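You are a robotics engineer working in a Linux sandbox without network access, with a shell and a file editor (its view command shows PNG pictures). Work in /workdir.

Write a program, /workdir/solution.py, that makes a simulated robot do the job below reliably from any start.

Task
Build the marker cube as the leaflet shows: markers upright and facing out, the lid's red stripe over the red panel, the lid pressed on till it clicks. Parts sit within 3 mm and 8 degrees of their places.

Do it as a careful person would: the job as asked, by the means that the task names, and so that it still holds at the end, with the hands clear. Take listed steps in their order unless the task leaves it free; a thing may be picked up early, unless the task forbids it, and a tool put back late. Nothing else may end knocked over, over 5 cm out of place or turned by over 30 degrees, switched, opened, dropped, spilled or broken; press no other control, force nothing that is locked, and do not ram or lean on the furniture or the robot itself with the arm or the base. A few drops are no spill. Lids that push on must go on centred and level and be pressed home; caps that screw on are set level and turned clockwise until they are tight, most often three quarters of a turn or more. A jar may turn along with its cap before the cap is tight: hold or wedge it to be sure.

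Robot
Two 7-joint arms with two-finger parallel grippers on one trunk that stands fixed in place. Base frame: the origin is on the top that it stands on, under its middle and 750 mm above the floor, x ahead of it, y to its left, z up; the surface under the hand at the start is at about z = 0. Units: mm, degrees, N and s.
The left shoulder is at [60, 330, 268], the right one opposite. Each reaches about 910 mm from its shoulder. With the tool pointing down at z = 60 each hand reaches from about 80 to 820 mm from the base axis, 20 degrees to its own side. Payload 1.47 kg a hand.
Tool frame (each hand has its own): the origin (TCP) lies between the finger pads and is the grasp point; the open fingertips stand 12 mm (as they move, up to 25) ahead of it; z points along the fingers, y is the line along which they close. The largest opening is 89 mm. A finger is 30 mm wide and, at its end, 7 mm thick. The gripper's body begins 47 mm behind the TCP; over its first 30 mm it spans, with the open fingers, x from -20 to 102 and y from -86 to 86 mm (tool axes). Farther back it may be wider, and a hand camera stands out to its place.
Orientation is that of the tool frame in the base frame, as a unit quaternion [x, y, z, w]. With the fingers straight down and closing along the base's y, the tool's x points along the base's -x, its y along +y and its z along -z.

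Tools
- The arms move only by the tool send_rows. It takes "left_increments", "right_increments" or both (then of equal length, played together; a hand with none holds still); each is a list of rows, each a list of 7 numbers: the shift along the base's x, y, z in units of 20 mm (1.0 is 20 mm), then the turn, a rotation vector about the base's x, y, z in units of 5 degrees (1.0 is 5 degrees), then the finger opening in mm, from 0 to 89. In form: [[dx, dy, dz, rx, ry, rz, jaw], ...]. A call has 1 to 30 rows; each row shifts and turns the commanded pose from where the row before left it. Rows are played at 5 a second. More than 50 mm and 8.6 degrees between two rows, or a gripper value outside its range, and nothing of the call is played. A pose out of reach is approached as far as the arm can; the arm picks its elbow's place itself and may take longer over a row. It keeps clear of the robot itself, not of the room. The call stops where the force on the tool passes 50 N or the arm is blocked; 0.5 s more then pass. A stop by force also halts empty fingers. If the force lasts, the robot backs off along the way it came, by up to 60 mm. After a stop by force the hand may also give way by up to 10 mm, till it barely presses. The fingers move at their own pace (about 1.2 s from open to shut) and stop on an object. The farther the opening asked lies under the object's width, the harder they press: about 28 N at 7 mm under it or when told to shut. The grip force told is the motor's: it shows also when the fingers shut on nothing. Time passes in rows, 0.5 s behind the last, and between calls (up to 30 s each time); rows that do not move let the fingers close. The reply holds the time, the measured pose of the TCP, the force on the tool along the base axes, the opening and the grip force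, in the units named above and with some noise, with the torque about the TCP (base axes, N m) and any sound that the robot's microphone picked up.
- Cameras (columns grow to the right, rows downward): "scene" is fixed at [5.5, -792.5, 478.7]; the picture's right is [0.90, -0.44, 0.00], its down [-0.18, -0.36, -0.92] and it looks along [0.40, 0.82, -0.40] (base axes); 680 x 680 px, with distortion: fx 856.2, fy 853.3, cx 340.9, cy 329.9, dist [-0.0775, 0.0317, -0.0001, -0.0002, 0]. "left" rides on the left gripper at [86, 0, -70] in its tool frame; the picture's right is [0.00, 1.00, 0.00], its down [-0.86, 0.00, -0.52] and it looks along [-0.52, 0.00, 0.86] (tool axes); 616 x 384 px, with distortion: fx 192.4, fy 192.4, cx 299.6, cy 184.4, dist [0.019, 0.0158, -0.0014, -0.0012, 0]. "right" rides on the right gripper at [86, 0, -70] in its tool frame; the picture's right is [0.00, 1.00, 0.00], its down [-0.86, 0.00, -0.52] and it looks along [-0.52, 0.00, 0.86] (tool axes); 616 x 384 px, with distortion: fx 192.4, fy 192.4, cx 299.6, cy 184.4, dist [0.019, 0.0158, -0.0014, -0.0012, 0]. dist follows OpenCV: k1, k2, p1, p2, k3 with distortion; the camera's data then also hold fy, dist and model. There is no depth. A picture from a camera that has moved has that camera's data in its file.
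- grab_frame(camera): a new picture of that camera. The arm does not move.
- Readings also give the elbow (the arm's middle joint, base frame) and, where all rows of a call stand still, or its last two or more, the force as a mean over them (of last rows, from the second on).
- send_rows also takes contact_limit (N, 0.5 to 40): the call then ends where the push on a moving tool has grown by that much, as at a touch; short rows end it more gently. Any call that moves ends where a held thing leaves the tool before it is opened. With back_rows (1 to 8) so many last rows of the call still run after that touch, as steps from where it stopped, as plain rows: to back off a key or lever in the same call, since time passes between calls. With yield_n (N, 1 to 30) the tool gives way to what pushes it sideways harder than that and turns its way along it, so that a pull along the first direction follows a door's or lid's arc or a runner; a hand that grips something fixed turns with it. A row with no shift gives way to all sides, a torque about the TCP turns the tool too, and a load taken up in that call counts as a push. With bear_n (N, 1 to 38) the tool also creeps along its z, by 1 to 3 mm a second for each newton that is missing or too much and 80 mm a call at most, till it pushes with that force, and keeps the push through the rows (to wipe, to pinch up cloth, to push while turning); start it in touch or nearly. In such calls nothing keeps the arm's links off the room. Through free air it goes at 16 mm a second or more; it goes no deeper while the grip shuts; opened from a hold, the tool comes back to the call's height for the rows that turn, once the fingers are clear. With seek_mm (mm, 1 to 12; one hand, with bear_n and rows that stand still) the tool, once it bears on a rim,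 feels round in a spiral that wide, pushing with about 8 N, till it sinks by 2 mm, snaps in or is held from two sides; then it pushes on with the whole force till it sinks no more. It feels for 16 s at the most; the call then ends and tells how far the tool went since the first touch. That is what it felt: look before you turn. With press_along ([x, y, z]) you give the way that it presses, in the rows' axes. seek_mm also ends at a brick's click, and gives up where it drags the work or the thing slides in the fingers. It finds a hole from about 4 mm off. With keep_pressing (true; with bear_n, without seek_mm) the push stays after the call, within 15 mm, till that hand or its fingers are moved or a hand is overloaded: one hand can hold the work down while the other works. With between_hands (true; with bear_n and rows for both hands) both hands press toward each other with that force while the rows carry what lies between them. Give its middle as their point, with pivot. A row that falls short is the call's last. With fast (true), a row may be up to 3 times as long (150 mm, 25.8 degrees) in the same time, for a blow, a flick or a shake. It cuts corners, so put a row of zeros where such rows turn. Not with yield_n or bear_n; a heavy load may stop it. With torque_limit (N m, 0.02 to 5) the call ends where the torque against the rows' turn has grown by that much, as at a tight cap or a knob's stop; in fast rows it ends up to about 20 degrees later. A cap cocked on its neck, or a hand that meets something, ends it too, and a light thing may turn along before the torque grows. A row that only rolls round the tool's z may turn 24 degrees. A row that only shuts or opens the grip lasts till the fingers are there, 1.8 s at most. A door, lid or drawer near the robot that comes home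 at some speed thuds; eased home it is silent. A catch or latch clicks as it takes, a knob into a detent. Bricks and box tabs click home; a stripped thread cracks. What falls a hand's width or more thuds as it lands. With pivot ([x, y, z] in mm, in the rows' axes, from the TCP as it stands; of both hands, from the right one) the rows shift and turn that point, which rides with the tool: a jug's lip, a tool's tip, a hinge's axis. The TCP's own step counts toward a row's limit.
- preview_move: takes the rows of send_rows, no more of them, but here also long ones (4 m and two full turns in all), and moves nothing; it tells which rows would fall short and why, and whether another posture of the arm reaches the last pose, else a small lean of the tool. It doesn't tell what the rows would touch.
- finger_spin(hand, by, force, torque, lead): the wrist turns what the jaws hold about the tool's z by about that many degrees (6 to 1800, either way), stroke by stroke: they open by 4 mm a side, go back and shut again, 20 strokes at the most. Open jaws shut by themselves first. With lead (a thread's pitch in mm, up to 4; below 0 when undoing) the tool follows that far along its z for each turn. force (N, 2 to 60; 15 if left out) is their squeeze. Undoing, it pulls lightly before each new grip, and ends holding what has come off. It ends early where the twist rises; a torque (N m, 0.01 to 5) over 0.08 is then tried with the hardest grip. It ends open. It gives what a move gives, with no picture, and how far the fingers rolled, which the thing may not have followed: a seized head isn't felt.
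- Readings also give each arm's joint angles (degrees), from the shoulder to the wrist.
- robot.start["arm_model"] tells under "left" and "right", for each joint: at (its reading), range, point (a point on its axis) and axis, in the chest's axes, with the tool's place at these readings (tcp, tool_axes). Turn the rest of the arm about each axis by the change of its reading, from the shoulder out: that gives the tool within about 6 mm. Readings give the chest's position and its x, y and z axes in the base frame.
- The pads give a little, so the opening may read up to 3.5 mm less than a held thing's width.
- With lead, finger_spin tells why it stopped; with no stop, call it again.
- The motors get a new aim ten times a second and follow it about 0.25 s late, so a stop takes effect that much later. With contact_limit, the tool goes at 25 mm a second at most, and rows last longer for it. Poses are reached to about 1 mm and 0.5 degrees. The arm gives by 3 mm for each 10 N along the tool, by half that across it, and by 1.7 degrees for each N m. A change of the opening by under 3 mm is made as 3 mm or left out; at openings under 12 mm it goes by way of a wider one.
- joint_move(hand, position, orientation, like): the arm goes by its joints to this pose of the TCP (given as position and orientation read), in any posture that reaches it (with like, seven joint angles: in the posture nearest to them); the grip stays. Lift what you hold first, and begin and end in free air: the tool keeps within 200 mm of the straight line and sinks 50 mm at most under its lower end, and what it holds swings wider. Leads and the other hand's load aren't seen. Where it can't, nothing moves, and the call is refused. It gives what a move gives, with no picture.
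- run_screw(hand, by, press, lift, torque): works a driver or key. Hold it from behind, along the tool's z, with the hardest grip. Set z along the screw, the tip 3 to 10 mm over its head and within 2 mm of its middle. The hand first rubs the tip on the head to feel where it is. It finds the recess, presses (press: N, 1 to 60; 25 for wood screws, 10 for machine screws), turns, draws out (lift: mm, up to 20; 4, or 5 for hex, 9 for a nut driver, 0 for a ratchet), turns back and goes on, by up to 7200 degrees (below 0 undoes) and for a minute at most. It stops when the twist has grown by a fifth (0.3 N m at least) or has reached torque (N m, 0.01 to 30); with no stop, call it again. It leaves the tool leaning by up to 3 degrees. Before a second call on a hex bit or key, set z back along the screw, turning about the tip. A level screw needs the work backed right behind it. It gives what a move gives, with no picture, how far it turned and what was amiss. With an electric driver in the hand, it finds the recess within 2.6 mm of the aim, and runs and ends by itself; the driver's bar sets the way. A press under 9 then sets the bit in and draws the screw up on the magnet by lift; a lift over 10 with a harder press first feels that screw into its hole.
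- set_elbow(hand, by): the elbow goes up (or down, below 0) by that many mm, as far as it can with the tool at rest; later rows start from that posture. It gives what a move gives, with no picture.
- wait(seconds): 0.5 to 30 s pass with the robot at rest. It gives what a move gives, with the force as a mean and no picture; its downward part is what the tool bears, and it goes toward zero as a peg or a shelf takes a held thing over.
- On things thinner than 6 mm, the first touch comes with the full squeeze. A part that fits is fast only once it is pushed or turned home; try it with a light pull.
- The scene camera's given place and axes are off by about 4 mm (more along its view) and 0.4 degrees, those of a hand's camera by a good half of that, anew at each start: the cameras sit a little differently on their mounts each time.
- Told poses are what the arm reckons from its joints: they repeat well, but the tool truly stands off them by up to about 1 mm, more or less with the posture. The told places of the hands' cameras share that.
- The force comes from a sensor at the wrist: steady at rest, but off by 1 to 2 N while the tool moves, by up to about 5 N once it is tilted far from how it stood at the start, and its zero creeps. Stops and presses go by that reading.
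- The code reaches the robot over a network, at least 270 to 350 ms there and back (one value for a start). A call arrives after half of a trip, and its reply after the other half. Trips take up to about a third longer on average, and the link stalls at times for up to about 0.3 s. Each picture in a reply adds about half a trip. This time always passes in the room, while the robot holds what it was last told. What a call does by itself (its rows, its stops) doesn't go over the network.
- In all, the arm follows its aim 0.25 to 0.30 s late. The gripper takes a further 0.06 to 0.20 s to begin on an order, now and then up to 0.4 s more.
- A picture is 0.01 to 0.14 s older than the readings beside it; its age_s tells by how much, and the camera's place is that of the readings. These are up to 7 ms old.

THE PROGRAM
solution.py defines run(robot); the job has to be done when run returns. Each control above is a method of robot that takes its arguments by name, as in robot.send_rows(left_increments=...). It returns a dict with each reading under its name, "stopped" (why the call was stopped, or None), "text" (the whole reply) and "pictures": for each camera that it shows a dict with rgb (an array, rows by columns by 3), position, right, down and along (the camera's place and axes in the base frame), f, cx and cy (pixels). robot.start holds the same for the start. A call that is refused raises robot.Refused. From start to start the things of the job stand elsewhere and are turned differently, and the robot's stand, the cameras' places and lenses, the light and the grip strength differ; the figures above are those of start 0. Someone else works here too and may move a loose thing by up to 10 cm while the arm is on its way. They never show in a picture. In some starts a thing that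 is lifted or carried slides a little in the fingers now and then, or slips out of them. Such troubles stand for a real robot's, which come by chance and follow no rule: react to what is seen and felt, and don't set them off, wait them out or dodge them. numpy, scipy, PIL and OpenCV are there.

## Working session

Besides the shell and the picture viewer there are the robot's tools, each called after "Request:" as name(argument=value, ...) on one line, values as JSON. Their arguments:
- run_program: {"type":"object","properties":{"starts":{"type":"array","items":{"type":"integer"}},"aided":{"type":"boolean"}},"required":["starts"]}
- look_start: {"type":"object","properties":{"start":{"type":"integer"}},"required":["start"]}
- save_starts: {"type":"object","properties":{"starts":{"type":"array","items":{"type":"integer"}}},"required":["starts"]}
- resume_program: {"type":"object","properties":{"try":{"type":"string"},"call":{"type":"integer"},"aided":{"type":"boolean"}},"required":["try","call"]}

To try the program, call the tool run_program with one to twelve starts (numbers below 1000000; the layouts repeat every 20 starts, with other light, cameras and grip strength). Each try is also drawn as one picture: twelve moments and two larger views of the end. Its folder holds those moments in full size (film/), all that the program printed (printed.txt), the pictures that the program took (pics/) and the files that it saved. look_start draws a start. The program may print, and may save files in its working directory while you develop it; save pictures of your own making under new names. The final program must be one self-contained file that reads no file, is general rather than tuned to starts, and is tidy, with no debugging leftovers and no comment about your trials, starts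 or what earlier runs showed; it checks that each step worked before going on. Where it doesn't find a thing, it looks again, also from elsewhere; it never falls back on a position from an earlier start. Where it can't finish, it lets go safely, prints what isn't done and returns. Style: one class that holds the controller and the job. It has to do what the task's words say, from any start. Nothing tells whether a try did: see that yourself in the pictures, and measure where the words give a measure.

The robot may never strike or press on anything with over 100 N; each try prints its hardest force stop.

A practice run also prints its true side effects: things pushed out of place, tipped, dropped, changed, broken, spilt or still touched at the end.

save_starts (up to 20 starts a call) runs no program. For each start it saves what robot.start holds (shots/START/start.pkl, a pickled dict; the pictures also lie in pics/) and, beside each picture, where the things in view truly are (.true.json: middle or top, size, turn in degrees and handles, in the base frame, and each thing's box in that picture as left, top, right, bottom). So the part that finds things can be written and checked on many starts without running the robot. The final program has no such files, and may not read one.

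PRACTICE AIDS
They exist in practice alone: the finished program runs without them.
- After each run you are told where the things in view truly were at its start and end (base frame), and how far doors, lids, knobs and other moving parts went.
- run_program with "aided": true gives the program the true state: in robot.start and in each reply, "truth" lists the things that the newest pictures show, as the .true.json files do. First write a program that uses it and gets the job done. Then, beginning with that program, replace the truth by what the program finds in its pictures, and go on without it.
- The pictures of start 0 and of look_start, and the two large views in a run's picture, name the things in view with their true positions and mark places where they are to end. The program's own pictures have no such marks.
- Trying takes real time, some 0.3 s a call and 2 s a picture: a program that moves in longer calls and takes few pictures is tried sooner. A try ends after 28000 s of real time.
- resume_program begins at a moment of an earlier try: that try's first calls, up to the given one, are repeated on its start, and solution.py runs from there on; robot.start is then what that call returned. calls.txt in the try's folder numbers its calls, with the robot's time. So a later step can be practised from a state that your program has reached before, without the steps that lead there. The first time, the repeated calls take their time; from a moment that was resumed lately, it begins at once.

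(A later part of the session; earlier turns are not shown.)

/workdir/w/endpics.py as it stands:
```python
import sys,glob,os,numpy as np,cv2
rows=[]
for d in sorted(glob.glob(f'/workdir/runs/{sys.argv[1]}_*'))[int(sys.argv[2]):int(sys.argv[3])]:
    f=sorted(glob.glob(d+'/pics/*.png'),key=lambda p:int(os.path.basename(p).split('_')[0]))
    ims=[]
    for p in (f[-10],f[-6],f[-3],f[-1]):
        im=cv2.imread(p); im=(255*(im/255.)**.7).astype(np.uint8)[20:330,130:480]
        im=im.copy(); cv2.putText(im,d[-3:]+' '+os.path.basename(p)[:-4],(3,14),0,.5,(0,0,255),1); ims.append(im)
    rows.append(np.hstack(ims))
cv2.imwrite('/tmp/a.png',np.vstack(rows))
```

View /tmp/a.png

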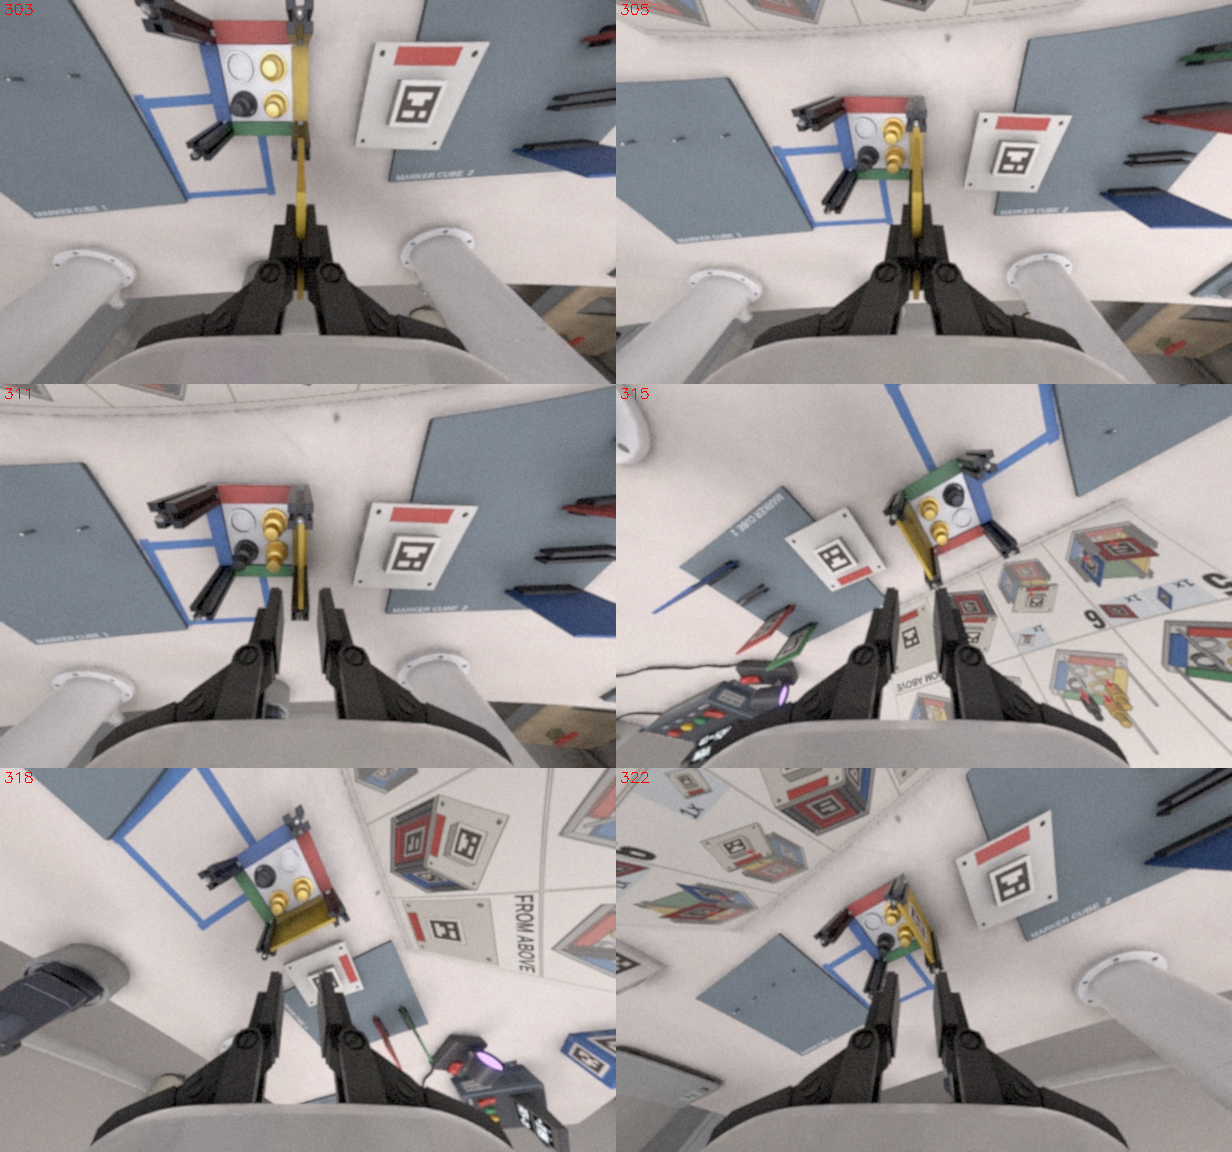

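Request:
run_program(starts=[430,431,432,433,434,435,436,437,438,439])

```text
start 430: the program ran to its end; ended at 696 s after 385 calls; force stops 0; side effects: none; picture: runs/034_start430/film.png
truly, at the start (base frame, mm): cube base middle [363.0, 27.0, 51.0], turned -83.0 degrees; brass weight middle [437.0, 275.0, 28.0], turned 14.0 degrees; brass weight middle [343.0, 474.0, 20.0], turned 106.0 degrees; steel weight middle [265.0, 206.0, 20.0], turned 25.0 degrees; corner post middle [400.0, 424.0, 48.0], turned -90.0 degrees; corner post middle [400.0, 368.0, 48.0], turned -90.0 degrees; corner post middle [400.0, 312.0, 48.0], turned -90.0 degrees; corner post middle [400.0, 256.0, 48.0], turned -90.0 degrees; red marker panel middle [370.0, -308.0, 45.0], turned -90.0 degrees; blue marker panel middle [260.0, -308.0, 45.0], turned -90.0 degrees; green marker panel middle [425.0, -308.0, 45.0], turned -90.0 degrees; yellow marker panel middle [315.0, -308.0, 45.0], turned -90.0 degrees; cube lid middle [391.0, -118.0, 18.0], turned -177.0 degrees; leaflet middle [575.0, 50.0, 133.0], turned -90.0 degrees; kitting board middle [340.0, 340.0, 10.0], turned -90.0 degrees; kitting board middle [340.0, -240.0, 11.0], turned -90.0 degrees
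truly, at the end (base frame, mm): cube base middle [363.0, 27.0, 51.0], turned -83.0 degrees; corner post middle [414.0, -13.0, 54.0], turned -173.0 degrees; corner post middle [311.0, 66.0, 54.0], turned -83.0 degrees; corner post middle [402.0, 78.0, 54.0], turned -84.0 degrees; corner post middle [323.0, -25.0, 54.0], turned -82.0 degrees; red marker panel middle [317.0, 21.0, 56.0], turned -83.0 degrees; green marker panel middle [408.0, 32.0, 56.0], turned 97.0 degrees; yellow marker panel middle [356.0, 72.0, 56.0], turned -173.0 degrees; cube lid middle [363.0, 27.0, 105.0], turned -83.0 degrees; grey lead middle [126.0, -594.0, 11.0]; test lamp switch middle [467.0, -511.0, 30.0], turned to 7.0 degrees (shut -7.0, open 7.0); yellow lead middle [125.0, -688.0, 11.0]; kitting board middle [340.0, 340.0, 10.0], turned -90.0 degrees; grey plug middle [28.0, -570.0, 15.0], turned -90.0 degrees; tracker power switch middle [495.0, -650.0, 51.0], turned to -7.0 degrees (shut -7.0, open 7.0); violet test lamp middle [486.0, -486.0, 42.0], turned 142.0 degrees
truly, parts that move: test lamp switch turns from -7 (shut) to 7 (open) degrees: 7 at the start, 7 to 7 on the way, 7 at the end; table scale tare button slides from 0 (shut) to 2 (open) mm: -0 at the start, -0 to -0 on the way, -0 at the end; mailer box lid turns from 0 (shut) to 125 (open) degrees: -0 at the start, -0 to -0 on the way, -0 at the end; tracker power switch turns from -7 (shut) to 7 (open) degrees: -7 at the start, -7 to -7 on the way, -7 at the end
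The marker cube is built.

start 431: the program ran to its end; ended at 926 s after 498 calls; force stops 0; side effects: none; picture: runs/034_start431/film.png
truly, at the start (base frame, mm): cube base middle [335.0, -38.0, 51.0], turned 92.0 degrees; brass weight middle [285.0, 412.0, 28.0], turned 127.0 degrees; brass weight middle [443.0, 299.0, 28.0], turned 18.0 degrees; steel weight middle [267.0, 287.0, 28.0], turned -108.0 degrees; corner post middle [392.0, 391.0, 48.0], turned -90.0 degrees; corner post middle [393.0, 335.0, 48.0], turned -90.0 degrees; corner post middle [393.0, 279.0, 48.0], turned -90.0 degrees; corner post middle [393.0, 223.0, 48.0], turned -90.0 degrees; red marker panel middle [370.0, -358.0, 45.0], turned -90.0 degrees; blue marker panel middle [260.0, -358.0, 45.0], turned -90.0 degrees; green marker panel middle [425.0, -358.0, 45.0], turned -90.0 degrees; yellow marker panel middle [315.0, -358.0, 45.0], turned -90.0 degrees; cube lid middle [311.0, -199.0, 19.0], turned 100.0 degrees; kitting board middle [340.0, -290.0, 11.0], turned -90.0 degrees; leaflet middle [575.0, 0.0, 133.0], turned -90.0 degrees; kitting board middle [333.0, 307.0, 10.0], turned -90.0 degrees
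truly, at the end (base frame, mm): cube base middle [336.0, -38.0, 51.0], turned 92.0 degrees; corner post middle [288.0, 6.0, 54.0], turned -177.0 degrees; corner post middle [384.0, -82.0, 54.0], turned -87.0 degrees; corner post middle [291.0, -86.0, 54.0], turned -87.0 degrees; green marker panel middle [290.0, -39.0, 56.0], turned -88.0 degrees; yellow marker panel middle [338.0, -84.0, 56.0], turned 2.0 degrees; cube lid middle [336.0, -38.0, 105.0], turned 92.0 degrees; grey lead middle [126.0, -644.0, 11.0]; test lamp switch middle [467.0, -561.0, 30.0], turned to 7.0 degrees (shut -7.0, open 7.0); table scale middle [330.0, 725.0, 9.0], turned -90.0 degrees; violet test lamp middle [486.0, -536.0, 42.0], turned 142.0 degrees; grey plug middle [28.0, -620.0, 15.0], turned -90.0 degrees; yellow lead middle [125.0, -738.0, 11.0]; kitting board middle [333.0, 307.0, 10.0], turned -90.0 degrees; tracker power switch middle [495.0, -700.0, 51.0], turned to -7.0 degrees (shut -7.0, open 7.0); grey plug middle [28.0, -668.0, 15.0], turned -90.0 degrees
truly, parts that move: table scale tare button slides from 0 (shut) to 2 (open) mm: -0 at the start, -0 to -0 on the way, -0 at the end; test lamp switch turns from -7 (shut) to 7 (open) degrees: 7 at the start, 7 to 7 on the way, 7 at the end; tracker power switch turns from -7 (shut) to 7 (open) degrees: -7 at the start, -7 to -7 on the way, -7 at the end
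brass weight: it slipped out of the fingers
brass weight: it slipped out of the fingers
brass weight: it is not where it was
brass weight: it slipped out of the fingers
lid: it slipped out of the fingers
The marker cube is built.

start 432: the program ran to its end; ended at 794 s after 411 calls; force stops 0; side effects: none; picture: runs/034_start432/film.png
truly, at the start (base frame, mm): cube base middle [392.0, 96.0, 51.0], turned -112.0 degrees; brass weight middle [440.0, 223.0, 28.0], turned 129.0 degrees; brass weight middle [323.0, 419.0, 28.0], turned -40.0 degrees; steel weight middle [184.0, 220.0, 11.0], turned 89.0 degrees; corner post middle [402.0, 404.0, 48.0], turned -92.0 degrees; corner post middle [401.0, 348.0, 48.0], turned -92.0 degrees; corner post middle [399.0, 292.0, 48.0], turned -92.0 degrees; corner post middle [397.0, 236.0, 48.0], turned -92.0 degrees; red marker panel middle [370.0, -308.0, 45.0], turned -90.0 degrees; blue marker panel middle [260.0, -308.0, 45.0], turned -90.0 degrees; green marker panel middle [425.0, -308.0, 45.0], turned -90.0 degrees; yellow marker panel middle [315.0, -308.0, 45.0], turned -90.0 degrees; cube lid middle [391.0, -175.0, 19.0], turned -175.0 degrees; leaflet middle [575.0, 50.0, 133.0], turned -90.0 degrees; kitting board middle [340.0, -240.0, 11.0], turned -90.0 degrees; kitting board middle [340.0, 321.0, 10.0], turned -92.0 degrees
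truly, at the end (base frame, mm): cube base middle [390.0, 94.0, 51.0], turned -107.0 degrees; brass weight middle [379.0, 117.0, 34.0], turned 66.0 degrees; brass weight middle [413.0, 106.0, 34.0], turned -32.0 degrees; steel weight middle [402.0, 72.0, 34.0], turned 175.0 degrees; corner post middle [420.0, 37.0, 54.0], turned 161.0 degrees; corner post middle [360.0, 153.0, 54.0], turned -108.0 degrees; corner post middle [448.0, 125.0, 54.0], turned -108.0 degrees; corner post middle [332.0, 64.0, 54.0], turned -109.0 degrees; red marker panel middle [346.0, 109.0, 56.0], turned -107.0 degrees; cube lid middle [390.0, 94.0, 105.0], turned -107.0 degrees; grey lead middle [126.0, -594.0, 11.0]; test lamp switch middle [467.0, -511.0, 30.0], turned to 7.0 degrees (shut -7.0, open 7.0); yellow lead middle [125.0, -688.0, 11.0]; grey plug middle [28.0, -570.0, 15.0], turned -90.0 degrees; tracker power switch middle [495.0, -650.0, 51.0], turned to -7.0 degrees (shut -7.0, open 7.0); violet test lamp middle [486.0, -486.0, 42.0], turned 142.0 degrees
truly, parts that move: table scale tare button slides from 0 (shut) to 2 (open) mm: -0 at the start, -0 to -0 on the way, -0 at the end; test lamp switch turns from -7 (shut) to 7 (open) degrees: 7 at the start, 7 to 7 on the way, 7 at the end; tracker power switch turns from -7 (shut) to 7 (open) degrees: -7 at the start, -7 to -7 on the way, -7 at the end; mailer box lid turns from 0 (shut) to 125 (open) degrees: -0 at the start, -0 to -0 on the way, -0 at the end
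The marker cube is built.

start 433: the program ran to its end; ended at 809 s after 422 calls; force stops 0; side effects: none; picture: runs/034_start433/film.png
truly, at the start (base frame, mm): cube base middle [392.0, 80.0, 51.0], turned 13.0 degrees; brass weight middle [441.0, 369.0, 28.0], turned 152.0 degrees; brass weight middle [292.0, 226.0, 28.0], turned -150.0 degrees; steel weight middle [223.0, 180.0, 11.0], turned 2.0 degrees; corner post middle [400.0, 424.0, 48.0], turned -90.0 degrees; corner post middle [400.0, 368.0, 48.0], turned -90.0 degrees; corner post middle [400.0, 312.0, 48.0], turned -90.0 degrees; corner post middle [400.0, 256.0, 48.0], turned -90.0 degrees; red marker panel middle [370.0, -308.0, 45.0], turned -90.0 degrees; blue marker panel middle [260.0, -308.0, 45.0], turned -90.0 degrees; green marker panel middle [425.0, -308.0, 45.0], turned -90.0 degrees; yellow marker panel middle [315.0, -308.0, 45.0], turned -90.0 degrees; cube lid middle [306.0, -151.0, 19.0], turned 87.0 degrees; leaflet middle [575.0, 50.0, 133.0], turned -90.0 degrees; kitting board middle [340.0, -240.0, 11.0], turned -90.0 degrees; mailer box lid middle [790.0, -47.0, 75.0], turned to -0.0 degrees (shut 0.0, open 125.0)
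truly, at the end (base frame, mm): cube base middle [392.0, 81.0, 51.0], turned 13.0 degrees; brass weight middle [378.0, 59.0, 34.0], turned 63.0 degrees; brass weight middle [370.0, 93.0, 34.0], turned -142.0 degrees; steel weight middle [405.0, 102.0, 34.0], turned -131.0 degrees; corner post middle [426.0, 136.0, 54.0], turned -166.0 degrees; corner post middle [357.0, 25.0, 54.0], turned -77.0 degrees; corner post middle [336.0, 115.0, 54.0], turned -76.0 degrees; corner post middle [447.0, 46.0, 54.0], turned -77.0 degrees; green marker panel middle [380.0, 126.0, 56.0], turned -167.0 degrees; yellow marker panel middle [347.0, 70.0, 56.0], turned -77.0 degrees; cube lid middle [392.0, 81.0, 105.0], turned 13.0 degrees; grey lead middle [126.0, -594.0, 11.0]; test lamp switch middle [467.0, -511.0, 30.0], turned to 7.0 degrees (shut -7.0, open 7.0); yellow lead middle [125.0, -688.0, 11.0]; kitting board middle [340.0, 340.0, 10.0], turned -90.0 degrees; grey plug middle [28.0, -570.0, 15.0], turned -90.0 degrees
truly, parts that move: mailer box lid turns from 0 (shut) to 125 (open) degrees: -0 at the start, -0 to -0 on the way, -0 at the end; table scale tare button slides from 0 (shut) to 2 (open) mm: -0 at the start, -0 to -0 on the way, -0 at the end; test lamp switch turns from -7 (shut) to 7 (open) degrees: 7 at the start, 7 to 7 on the way, 7 at the end; tracker power switch turns from -7 (shut) to 7 (open) degrees: -7 at the start, -7 to -7 on the way, -7 at the end; log key slides from 0 (shut) to 5 (open) mm: -0 at the start, -0 to -0 on the way, -0 at the end
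corner post: it slipped out of the fingers
The marker cube is built.

start 434: the program ran to its end; ended at 801 s after 435 calls; force stops 0; side effects: none; picture: runs/034_start434/film.png
truly, at the start (base frame, mm): cube base middle [311.0, -26.0, 51.0], turned 112.0 degrees; brass weight middle [345.0, 311.0, 28.0], turned -86.0 degrees; brass weight middle [444.0, 414.0, 28.0], turned 72.0 degrees; steel weight middle [178.0, 254.0, 11.0], turned -92.0 degrees; corner post middle [385.0, 423.0, 48.0], turned -88.0 degrees; corner post middle [386.0, 368.0, 48.0], turned -88.0 degrees; corner post middle [388.0, 312.0, 48.0], turned -88.0 degrees; corner post middle [390.0, 256.0, 48.0], turned -88.0 degrees; red marker panel middle [370.0, -308.0, 45.0], turned -90.0 degrees; blue marker panel middle [260.0, -308.0, 45.0], turned -90.0 degrees; green marker panel middle [425.0, -308.0, 45.0], turned -90.0 degrees; yellow marker panel middle [315.0, -308.0, 45.0], turned -90.0 degrees; cube lid middle [400.0, -174.0, 19.0], turned 3.0 degrees; leaflet middle [575.0, 50.0, 133.0], turned -90.0 degrees; kitting board middle [340.0, -240.0, 11.0], turned -90.0 degrees; kitting board middle [327.0, 338.0, 10.0], turned -88.0 degrees
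truly, at the end (base frame, mm): cube base middle [311.0, -26.0, 51.0], turned 112.0 degrees; brass weight middle [302.0, -50.0, 34.0], turned 118.0 degrees; brass weight middle [335.0, -36.0, 34.0], turned 20.0 degrees; steel weight middle [288.0, -16.0, 34.0], turned 33.0 degrees; corner post middle [251.0, -1.0, 54.0], turned -157.0 degrees; corner post middle [372.0, -51.0, 54.0], turned -67.0 degrees; corner post middle [287.0, -86.0, 54.0], turned -68.0 degrees; corner post middle [337.0, 34.0, 54.0], turned -68.0 degrees; blue marker panel middle [294.0, 17.0, 56.0], turned -157.0 degrees; cube lid middle [311.0, -26.0, 105.0], turned 112.0 degrees; grey lead middle [126.0, -594.0, 11.0]; test lamp switch middle [467.0, -511.0, 30.0], turned to 7.0 degrees (shut -7.0, open 7.0); yellow lead middle [125.0, -688.0, 11.0]; kitting board middle [327.0, 338.0, 10.0], turned -88.0 degrees; grey plug middle [28.0, -570.0, 15.0], turned -90.0 degrees; tracker power switch middle [495.0, -650.0, 51.0], turned to -7.0 degrees (shut -7.0, open 7.0)
truly, parts that move: test lamp switch turns from -7 (shut) to 7 (open) degrees: 7 at the start, 7 to 7 on the way, 7 at the end; tracker power switch turns from -7 (shut) to 7 (open) degrees: -7 at the start, -7 to -7 on the way, -7 at the end; table scale tare button slides from 0 (shut) to 2 (open) mm: -0 at the start, -0 to -0 on the way, -0 at the end
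The marker cube is built.

start 435: the program ran to its end; ended at 784 s after 434 calls; force stops 0; side effects: none; picture: runs/034_start435/film.png
truly, at the start (base frame, mm): cube base middle [324.0, 52.0, 51.0], turned 27.0 degrees; brass weight middle [289.0, 357.0, 28.0], turned -156.0 degrees; brass weight middle [285.0, 449.0, 28.0], turned 165.0 degrees; steel weight middle [157.0, 264.0, 20.0], turned -123.0 degrees; corner post middle [400.0, 424.0, 48.0], turned -90.0 degrees; corner post middle [400.0, 368.0, 48.0], turned -90.0 degrees; corner post middle [400.0, 312.0, 48.0], turned -90.0 degrees; corner post middle [400.0, 256.0, 48.0], turned -90.0 degrees; red marker panel middle [370.0, -308.0, 45.0], turned -90.0 degrees; blue marker panel middle [260.0, -308.0, 45.0], turned -90.0 degrees; green marker panel middle [425.0, -308.0, 45.0], turned -90.0 degrees; yellow marker panel middle [315.0, -308.0, 45.0], turned -90.0 degrees; cube lid middle [354.0, -128.0, 19.0], turned 98.0 degrees; kitting board middle [340.0, 340.0, 10.0], turned -90.0 degrees; kitting board middle [340.0, -240.0, 11.0], turned -90.0 degrees; leaflet middle [575.0, 50.0, 133.0], turned -90.0 degrees
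truly, at the end (base frame, mm): cube base middle [324.0, 52.0, 51.0], turned 27.0 degrees; brass weight middle [300.0, 60.0, 34.0], turned -169.0 degrees; brass weight middle [316.0, 28.0, 34.0], turned 155.0 degrees; steel weight middle [331.0, 76.0, 34.0], turned 126.0 degrees; corner post middle [344.0, 114.0, 54.0], turned -151.0 degrees; corner post middle [304.0, -10.0, 54.0], turned -63.0 degrees; corner post middle [262.0, 72.0, 54.0], turned -62.0 degrees; corner post middle [386.0, 32.0, 54.0], turned -63.0 degrees; red marker panel middle [346.0, 12.0, 56.0], turned 28.0 degrees; yellow marker panel middle [283.0, 32.0, 56.0], turned -63.0 degrees; cube lid middle [324.0, 52.0, 105.0], turned 27.0 degrees; grey lead middle [126.0, -594.0, 11.0]; test lamp switch middle [467.0, -511.0, 30.0], turned to 7.0 degrees (shut -7.0, open 7.0); yellow lead middle [125.0, -688.0, 11.0]; kitting board middle [340.0, 340.0, 10.0], turned -90.0 degrees; grey plug middle [28.0, -570.0, 15.0], turned -90.0 degrees
truly, parts that move: table scale tare button slides from 0 (shut) to 2 (open) mm: -0 at the start, -0 to -0 on the way, -0 at the end; test lamp switch turns from -7 (shut) to 7 (open) degrees: 7 at the start, 7 to 7 on the way, 7 at the end
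brass weight: it is not where it was
brass weight: it slipped out of the fingers
corner post: it slipped out of the fingers
The marker cube is built.

start 436: the program ran to its end; ended at 679 s after 364 calls; force stops 0; side effects: none; picture: runs/034_start436/film.png
truly, at the start (base frame, mm): cube base middle [378.0, 94.0, 51.0], turned 78.0 degrees; brass weight middle [359.0, 472.0, 20.0], turned -70.0 degrees; brass weight middle [449.0, 371.0, 28.0], turned -102.0 degrees; steel weight middle [207.0, 234.0, 20.0], turned 72.0 degrees; corner post middle [400.0, 424.0, 48.0], turned -90.0 degrees; corner post middle [400.0, 368.0, 48.0], turned -90.0 degrees; corner post middle [400.0, 312.0, 48.0], turned -90.0 degrees; corner post middle [400.0, 256.0, 48.0], turned -90.0 degrees; red marker panel middle [370.0, -308.0, 45.0], turned -90.0 degrees; blue marker panel middle [260.0, -308.0, 45.0], turned -90.0 degrees; green marker panel middle [425.0, -308.0, 45.0], turned -90.0 degrees; yellow marker panel middle [315.0, -308.0, 45.0], turned -90.0 degrees; cube lid middle [379.0, -147.0, 19.0], turned -46.0 degrees; kitting board middle [340.0, 340.0, 10.0], turned -90.0 degrees; leaflet middle [575.0, 50.0, 133.0], turned -90.0 degrees; kitting board middle [340.0, -240.0, 11.0], turned -90.0 degrees
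truly, at the end (base frame, mm): cube base middle [377.0, 95.0, 51.0], turned 78.0 degrees; brass weight middle [391.0, 73.0, 34.0], turned -141.0 degrees; brass weight middle [356.0, 80.0, 34.0], turned -113.0 degrees; steel weight middle [363.0, 116.0, 34.0], turned 65.0 degrees; corner post middle [341.0, 150.0, 54.0], turned 171.0 degrees; corner post middle [413.0, 40.0, 54.0], turned -102.0 degrees; corner post middle [323.0, 59.0, 54.0], turned -100.0 degrees; corner post middle [432.0, 130.0, 54.0], turned -102.0 degrees; green marker panel middle [332.0, 104.0, 56.0], turned -102.0 degrees; yellow marker panel middle [367.0, 50.0, 56.0], turned -12.0 degrees; cube lid middle [377.0, 95.0, 105.0], turned 78.0 degrees; grey lead middle [126.0, -594.0, 11.0]; test lamp switch middle [467.0, -511.0, 30.0], turned to 7.0 degrees (shut -7.0, open 7.0); yellow lead middle [125.0, -688.0, 11.0]; kitting board middle [340.0, 340.0, 10.0], turned -90.0 degrees; grey plug middle [28.0, -570.0, 15.0], turned -90.0 degrees
truly, parts that move: test lamp switch turns from -7 (shut) to 7 (open) degrees: 7 at the start, 7 to 7 on the way, 7 at the end; table scale tare button slides from 0 (shut) to 2 (open) mm: -0 at the start, -0 to -0 on the way, -0 at the end; mailer box lid turns from 0 (shut) to 125 (open) degrees: -0 at the start, -0 to -0 on the way, -0 at the end
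The marker cube is built.

start 437: the program ran to its end; ended at 689 s after 376 calls; force stops 0; side effects: none; picture: runs/034_start437/film.png
truly, at the start (base frame, mm): cube base middle [320.0, -61.0, 51.0], turned -120.0 degrees; brass weight middle [310.0, 325.0, 28.0], turned -175.0 degrees; brass weight middle [474.0, 311.0, 20.0], turned -147.0 degrees; steel weight middle [271.0, 404.0, 28.0], turned 110.0 degrees; corner post middle [400.0, 374.0, 48.0], turned -90.0 degrees; corner post middle [400.0, 318.0, 48.0], turned -90.0 degrees; corner post middle [400.0, 262.0, 48.0], turned -90.0 degrees; corner post middle [400.0, 206.0, 48.0], turned -90.0 degrees; red marker panel middle [370.0, -358.0, 45.0], turned -90.0 degrees; blue marker panel middle [260.0, -358.0, 45.0], turned -90.0 degrees; green marker panel middle [425.0, -358.0, 45.0], turned -90.0 degrees; yellow marker panel middle [315.0, -358.0, 45.0], turned -90.0 degrees; cube lid middle [350.0, -232.0, 19.0], turned -90.0 degrees; kitting board middle [340.0, 290.0, 10.0], turned -90.0 degrees; leaflet middle [575.0, 0.0, 133.0], turned -90.0 degrees; small white box middle [531.0, 401.0, 34.0], turned -90.0 degrees
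truly, at the end (base frame, mm): cube base middle [320.0, -61.0, 51.0], turned -120.0 degrees; corner post middle [337.0, -124.0, 54.0], turned 149.0 degrees; corner post middle [303.0, 2.0, 54.0], turned -121.0 degrees; corner post middle [383.0, -45.0, 54.0], turned -120.0 degrees; corner post middle [257.0, -78.0, 54.0], turned -120.0 degrees; red marker panel middle [280.0, -38.0, 56.0], turned -120.0 degrees; blue marker panel middle [297.0, -101.0, 56.0], turned -30.0 degrees; yellow marker panel middle [343.0, -22.0, 56.0], turned 150.0 degrees; cube lid middle [320.0, -61.0, 105.0], turned -120.0 degrees; grey lead middle [126.0, -644.0, 11.0]; test lamp switch middle [467.0, -561.0, 30.0], turned to 7.0 degrees (shut -7.0, open 7.0); violet test lamp middle [486.0, -536.0, 42.0], turned 142.0 degrees; grey plug middle [28.0, -620.0, 15.0], turned -90.0 degrees; yellow lead middle [125.0, -738.0, 11.0]; tracker power switch middle [495.0, -700.0, 51.0], turned to -7.0 degrees (shut -7.0, open 7.0); grey plug middle [28.0, -668.0, 15.0], turned -90.0 degrees
truly, parts that move: test lamp switch turns from -7 (shut) to 7 (open) degrees: 7 at the start, 7 to 7 on the way, 7 at the end; table scale tare button slides from 0 (shut) to 2 (open) mm: -0 at the start, -0 to -0 on the way, -0 at the end; tracker power switch turns from -7 (shut) to 7 (open) degrees: -7 at the start, -7 to -7 on the way, -7 at the end
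The marker cube is built.

start 438: the program ran to its end; ended at 753 s after 399 calls; force stops 0; side effects: none; picture: runs/034_start438/film.png
truly, at the start (base frame, mm): cube base middle [323.0, 55.0, 51.0], turned 22.0 degrees; brass weight middle [305.0, 223.0, 28.0], turned 119.0 degrees; brass weight middle [427.0, 186.0, 11.0], turned -2.0 degrees; steel weight middle [272.0, 323.0, 28.0], turned -14.0 degrees; corner post middle [400.0, 424.0, 48.0], turned -90.0 degrees; corner post middle [400.0, 368.0, 48.0], turned -90.0 degrees; corner post middle [400.0, 312.0, 48.0], turned -90.0 degrees; corner post middle [400.0, 256.0, 48.0], turned -90.0 degrees; red marker panel middle [370.0, -308.0, 45.0], turned -90.0 degrees; blue marker panel middle [260.0, -308.0, 45.0], turned -90.0 degrees; green marker panel middle [425.0, -308.0, 45.0], turned -90.0 degrees; yellow marker panel middle [315.0, -308.0, 45.0], turned -90.0 degrees; cube lid middle [385.0, -156.0, 19.0], turned 143.0 degrees; kitting board middle [340.0, 340.0, 10.0], turned -90.0 degrees; small white box middle [531.0, 451.0, 34.0], turned -90.0 degrees; leaflet middle [575.0, 50.0, 133.0], turned -90.0 degrees
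truly, at the end (base frame, mm): cube base middle [321.0, 56.0, 51.0], turned 20.0 degrees; brass weight middle [310.0, 33.0, 34.0], turned 126.0 degrees; brass weight middle [299.0, 66.0, 34.0], turned 32.0 degrees; steel weight middle [331.0, 79.0, 34.0], turned -112.0 degrees; corner post middle [348.0, 115.0, 54.0], turned -159.0 degrees; corner post middle [295.0, -3.0, 54.0], turned -71.0 degrees; corner post middle [263.0, 83.0, 54.0], turned -70.0 degrees; corner post middle [381.0, 29.0, 54.0], turned -68.0 degrees; red marker panel middle [338.0, 12.0, 56.0], turned 21.0 degrees; yellow marker panel middle [279.0, 39.0, 56.0], turned -70.0 degrees; cube lid middle [321.0, 56.0, 105.0], turned 20.0 degrees; grey lead middle [126.0, -594.0, 11.0]; test lamp switch middle [467.0, -511.0, 30.0], turned to 7.0 degrees (shut -7.0, open 7.0); yellow lead middle [125.0, -688.0, 11.0]; grey plug middle [28.0, -570.0, 15.0], turned -90.0 degrees; kitting board middle [340.0, 340.0, 10.0], turned -90.0 degrees
truly, parts that move: test lamp switch turns from -7 (shut) to 7 (open) degrees: 7 at the start, 7 to 7 on the way, 7 at the end; tracker power switch turns from -7 (shut) to 7 (open) degrees: -7 at the start, -7 to -7 on the way, -7 at the end; table scale tare button slides from 0 (shut) to 2 (open) mm: -0 at the start, -0 to -0 on the way, -0 at the end
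The marker cube is built.

start 439: the program ran to its end; ended at 723 s after 402 calls; force stops 0; side effects: none; picture: runs/034_start439/film.png
truly, at the start (base frame, mm): cube base middle [314.0, -26.0, 51.0], turned 94.0 degrees; brass weight middle [310.0, 249.0, 28.0], turned -164.0 degrees; brass weight middle [267.0, 361.0, 28.0], turned 89.0 degrees; steel weight middle [197.0, 196.0, 28.0], turned -16.0 degrees; corner post middle [348.0, 391.0, 48.0], turned -90.0 degrees; corner post middle [348.0, 335.0, 48.0], turned -90.0 degrees; corner post middle [348.0, 279.0, 48.0], turned -90.0 degrees; corner post middle [348.0, 223.0, 48.0], turned -90.0 degrees; red marker panel middle [320.0, -358.0, 45.0], turned -90.0 degrees; blue marker panel middle [210.0, -358.0, 45.0], turned -90.0 degrees; green marker panel middle [375.0, -358.0, 45.0], turned -90.0 degrees; yellow marker panel middle [265.0, -358.0, 45.0], turned -90.0 degrees; cube lid middle [256.0, -231.0, 19.0], turned 116.0 degrees; kitting board middle [290.0, -290.0, 11.0], turned -90.0 degrees; leaflet middle [525.0, 0.0, 133.0], turned -90.0 degrees; kitting board middle [288.0, 307.0, 10.0], turned -90.0 degrees
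truly, at the end (base frame, mm): cube base middle [308.0, -23.0, 51.0], turned 95.0 degrees; brass weight middle [292.0, -43.0, 34.0], turned 32.0 degrees; brass weight middle [328.0, -40.0, 34.0], turned 35.0 degrees; steel weight middle [288.0, -6.0, 34.0], turned 20.0 degrees; corner post middle [257.0, 19.0, 54.0], turned -175.0 degrees; corner post middle [266.0, -73.0, 54.0], turned -85.0 degrees; corner post middle [358.0, -65.0, 54.0], turned -82.0 degrees; corner post middle [350.0, 27.0, 54.0], turned -85.0 degrees; green marker panel middle [262.0, -28.0, 56.0], turned -85.0 degrees; cube lid middle [308.0, -23.0, 105.0], turned 95.0 degrees; test lamp switch middle [417.0, -561.0, 30.0], turned to 7.0 degrees (shut -7.0, open 7.0); violet test lamp middle [436.0, -536.0, 42.0], turned 142.0 degrees; table scale middle [280.0, 725.0, 9.0], turned -90.0 degrees; tracker power switch middle [445.0, -700.0, 51.0], turned to -7.0 degrees (shut -7.0, open 7.0); grey lead middle [76.0, -644.0, 11.0]; small white box middle [481.0, 401.0, 34.0], turned -90.0 degrees
truly, parts that move: test lamp switch turns from -7 (shut) to 7 (open) degrees: 7 at the start, 7 to 7 on the way, 7 at the end; table scale tare button slides from 0 (shut) to 2 (open) mm: -0 at the start, -0 to -0 on the way, -0 at the end; tracker power switch turns from -7 (shut) to 7 (open) degrees: -7 at the start, -7 to -7 on the way, -7 at the end
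corner post: it slipped out of the fingers
The marker cube is built.
```

```bash
cd /workdir && cp solution.py w/final_034.py && cmp solution.py runs/034_start439/solution.py && python w/endpics.py 034 0 5 && cp /tmp/a.png /tmp/a1.png && python w/endpics.py 034 5 10 && cp /tmp/a.png /tmp/a2.png
```

```text
(no output)
```

View /tmp/a1.png

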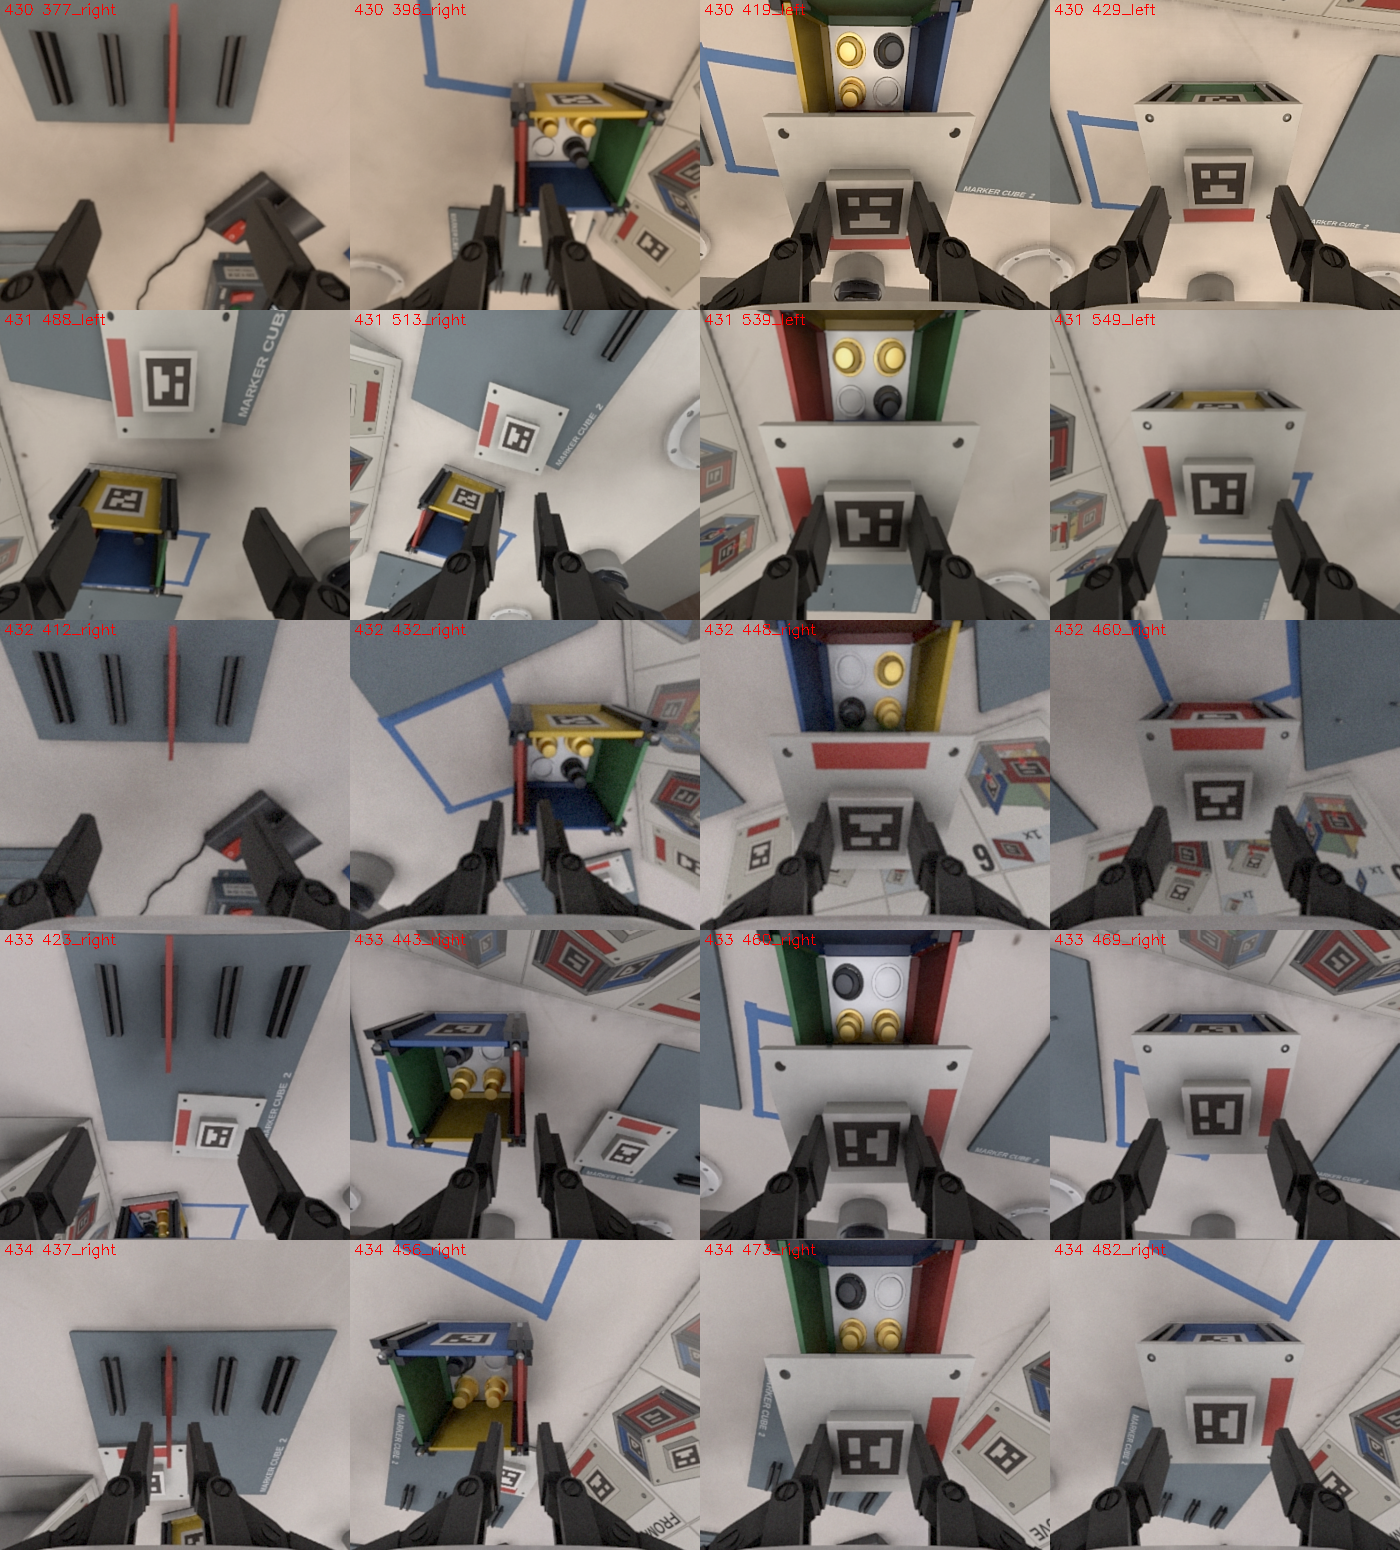

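View /tmp/a2.png

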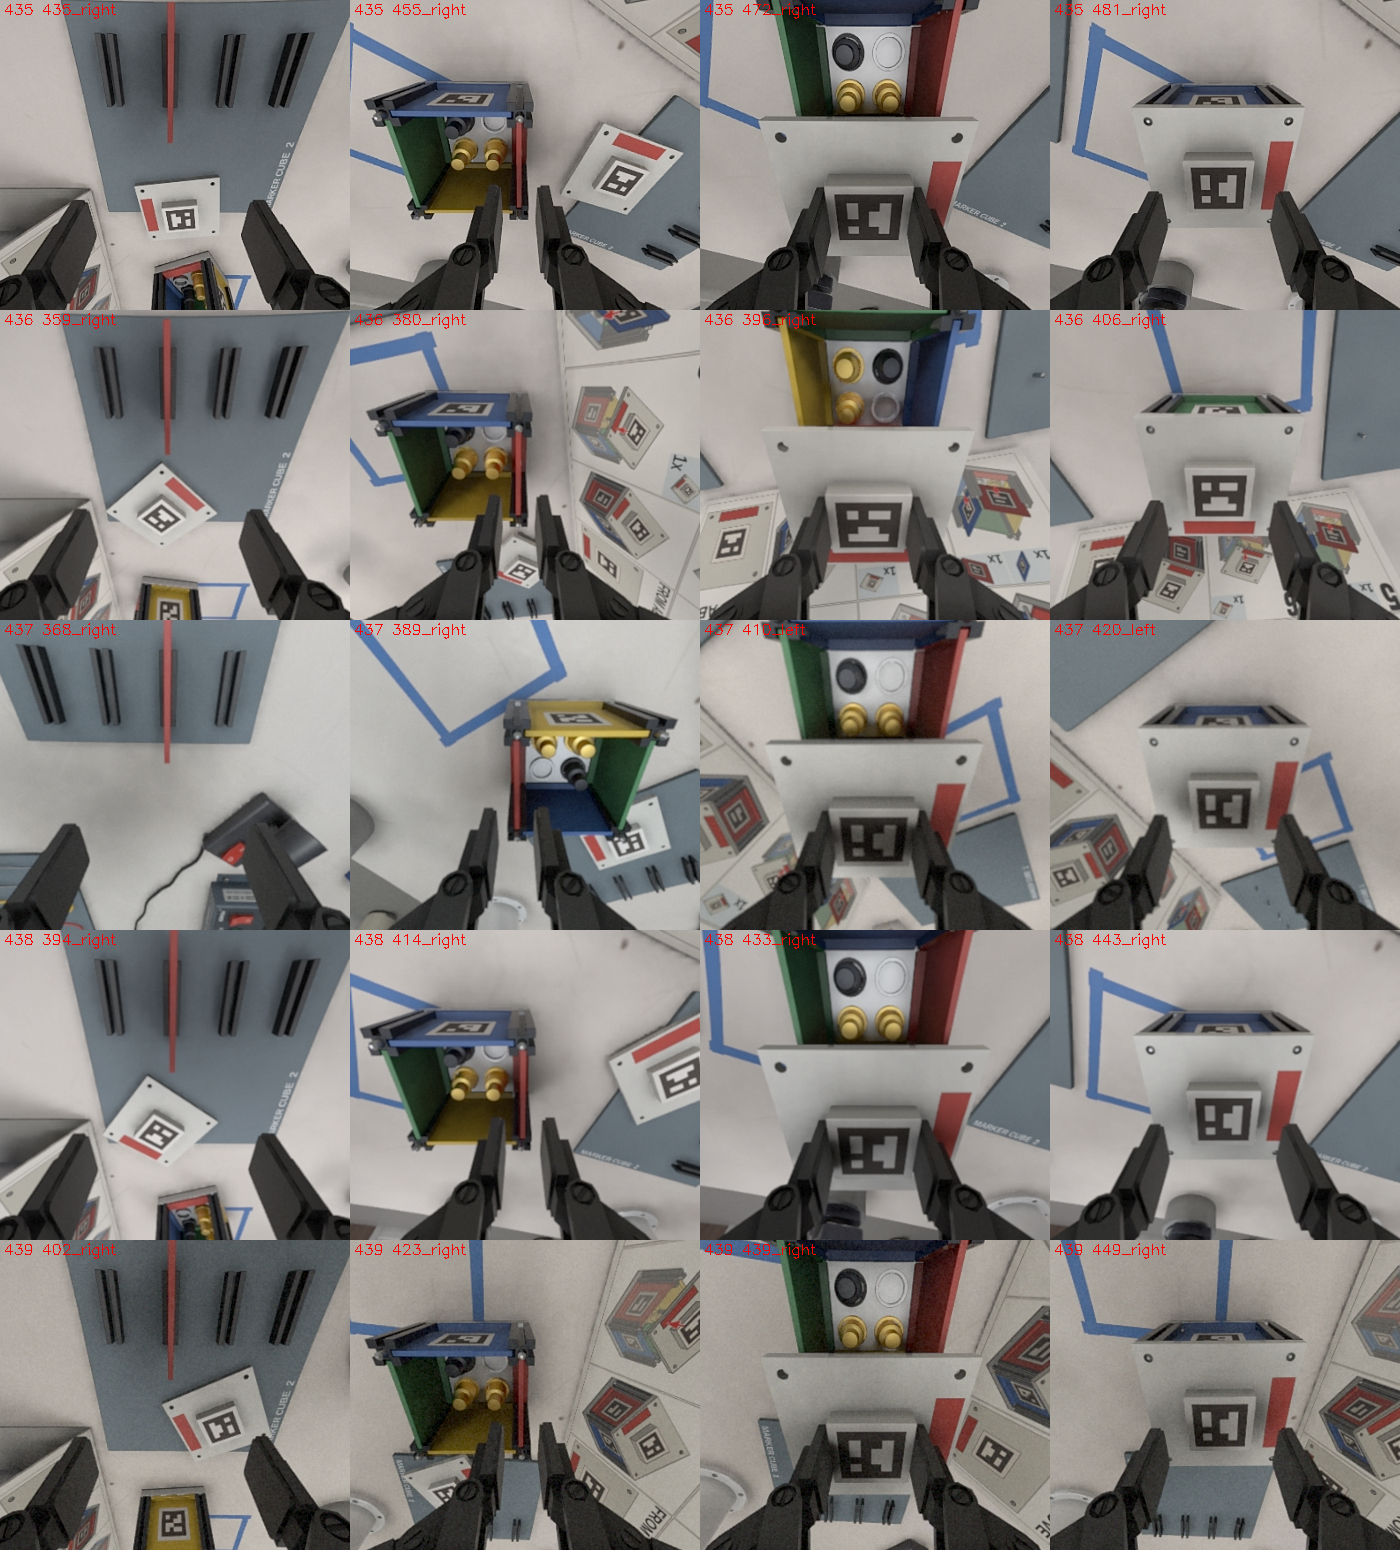

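View /workdir/runs/034_start431/film.png

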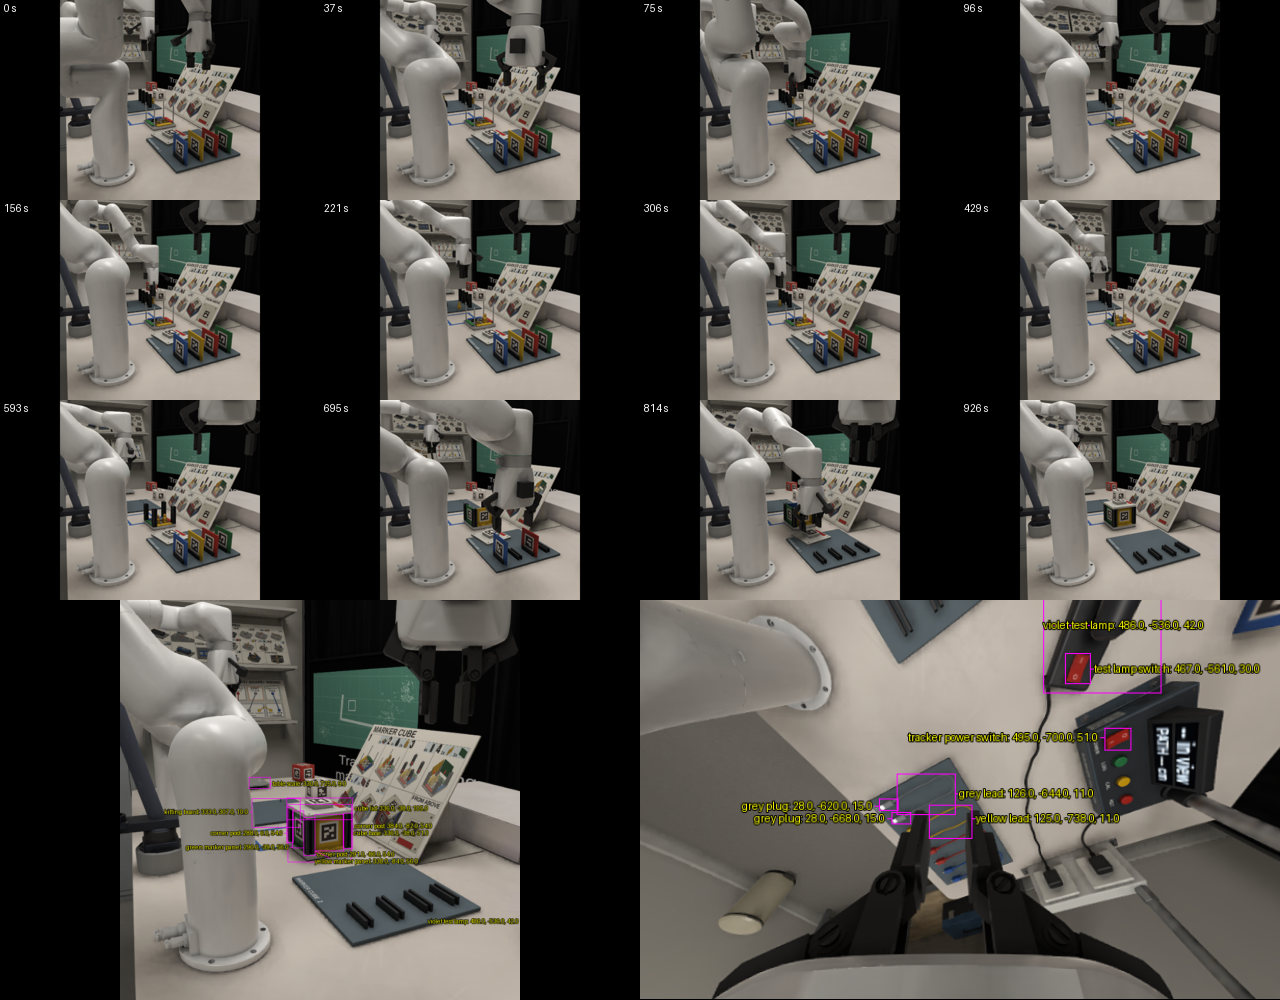

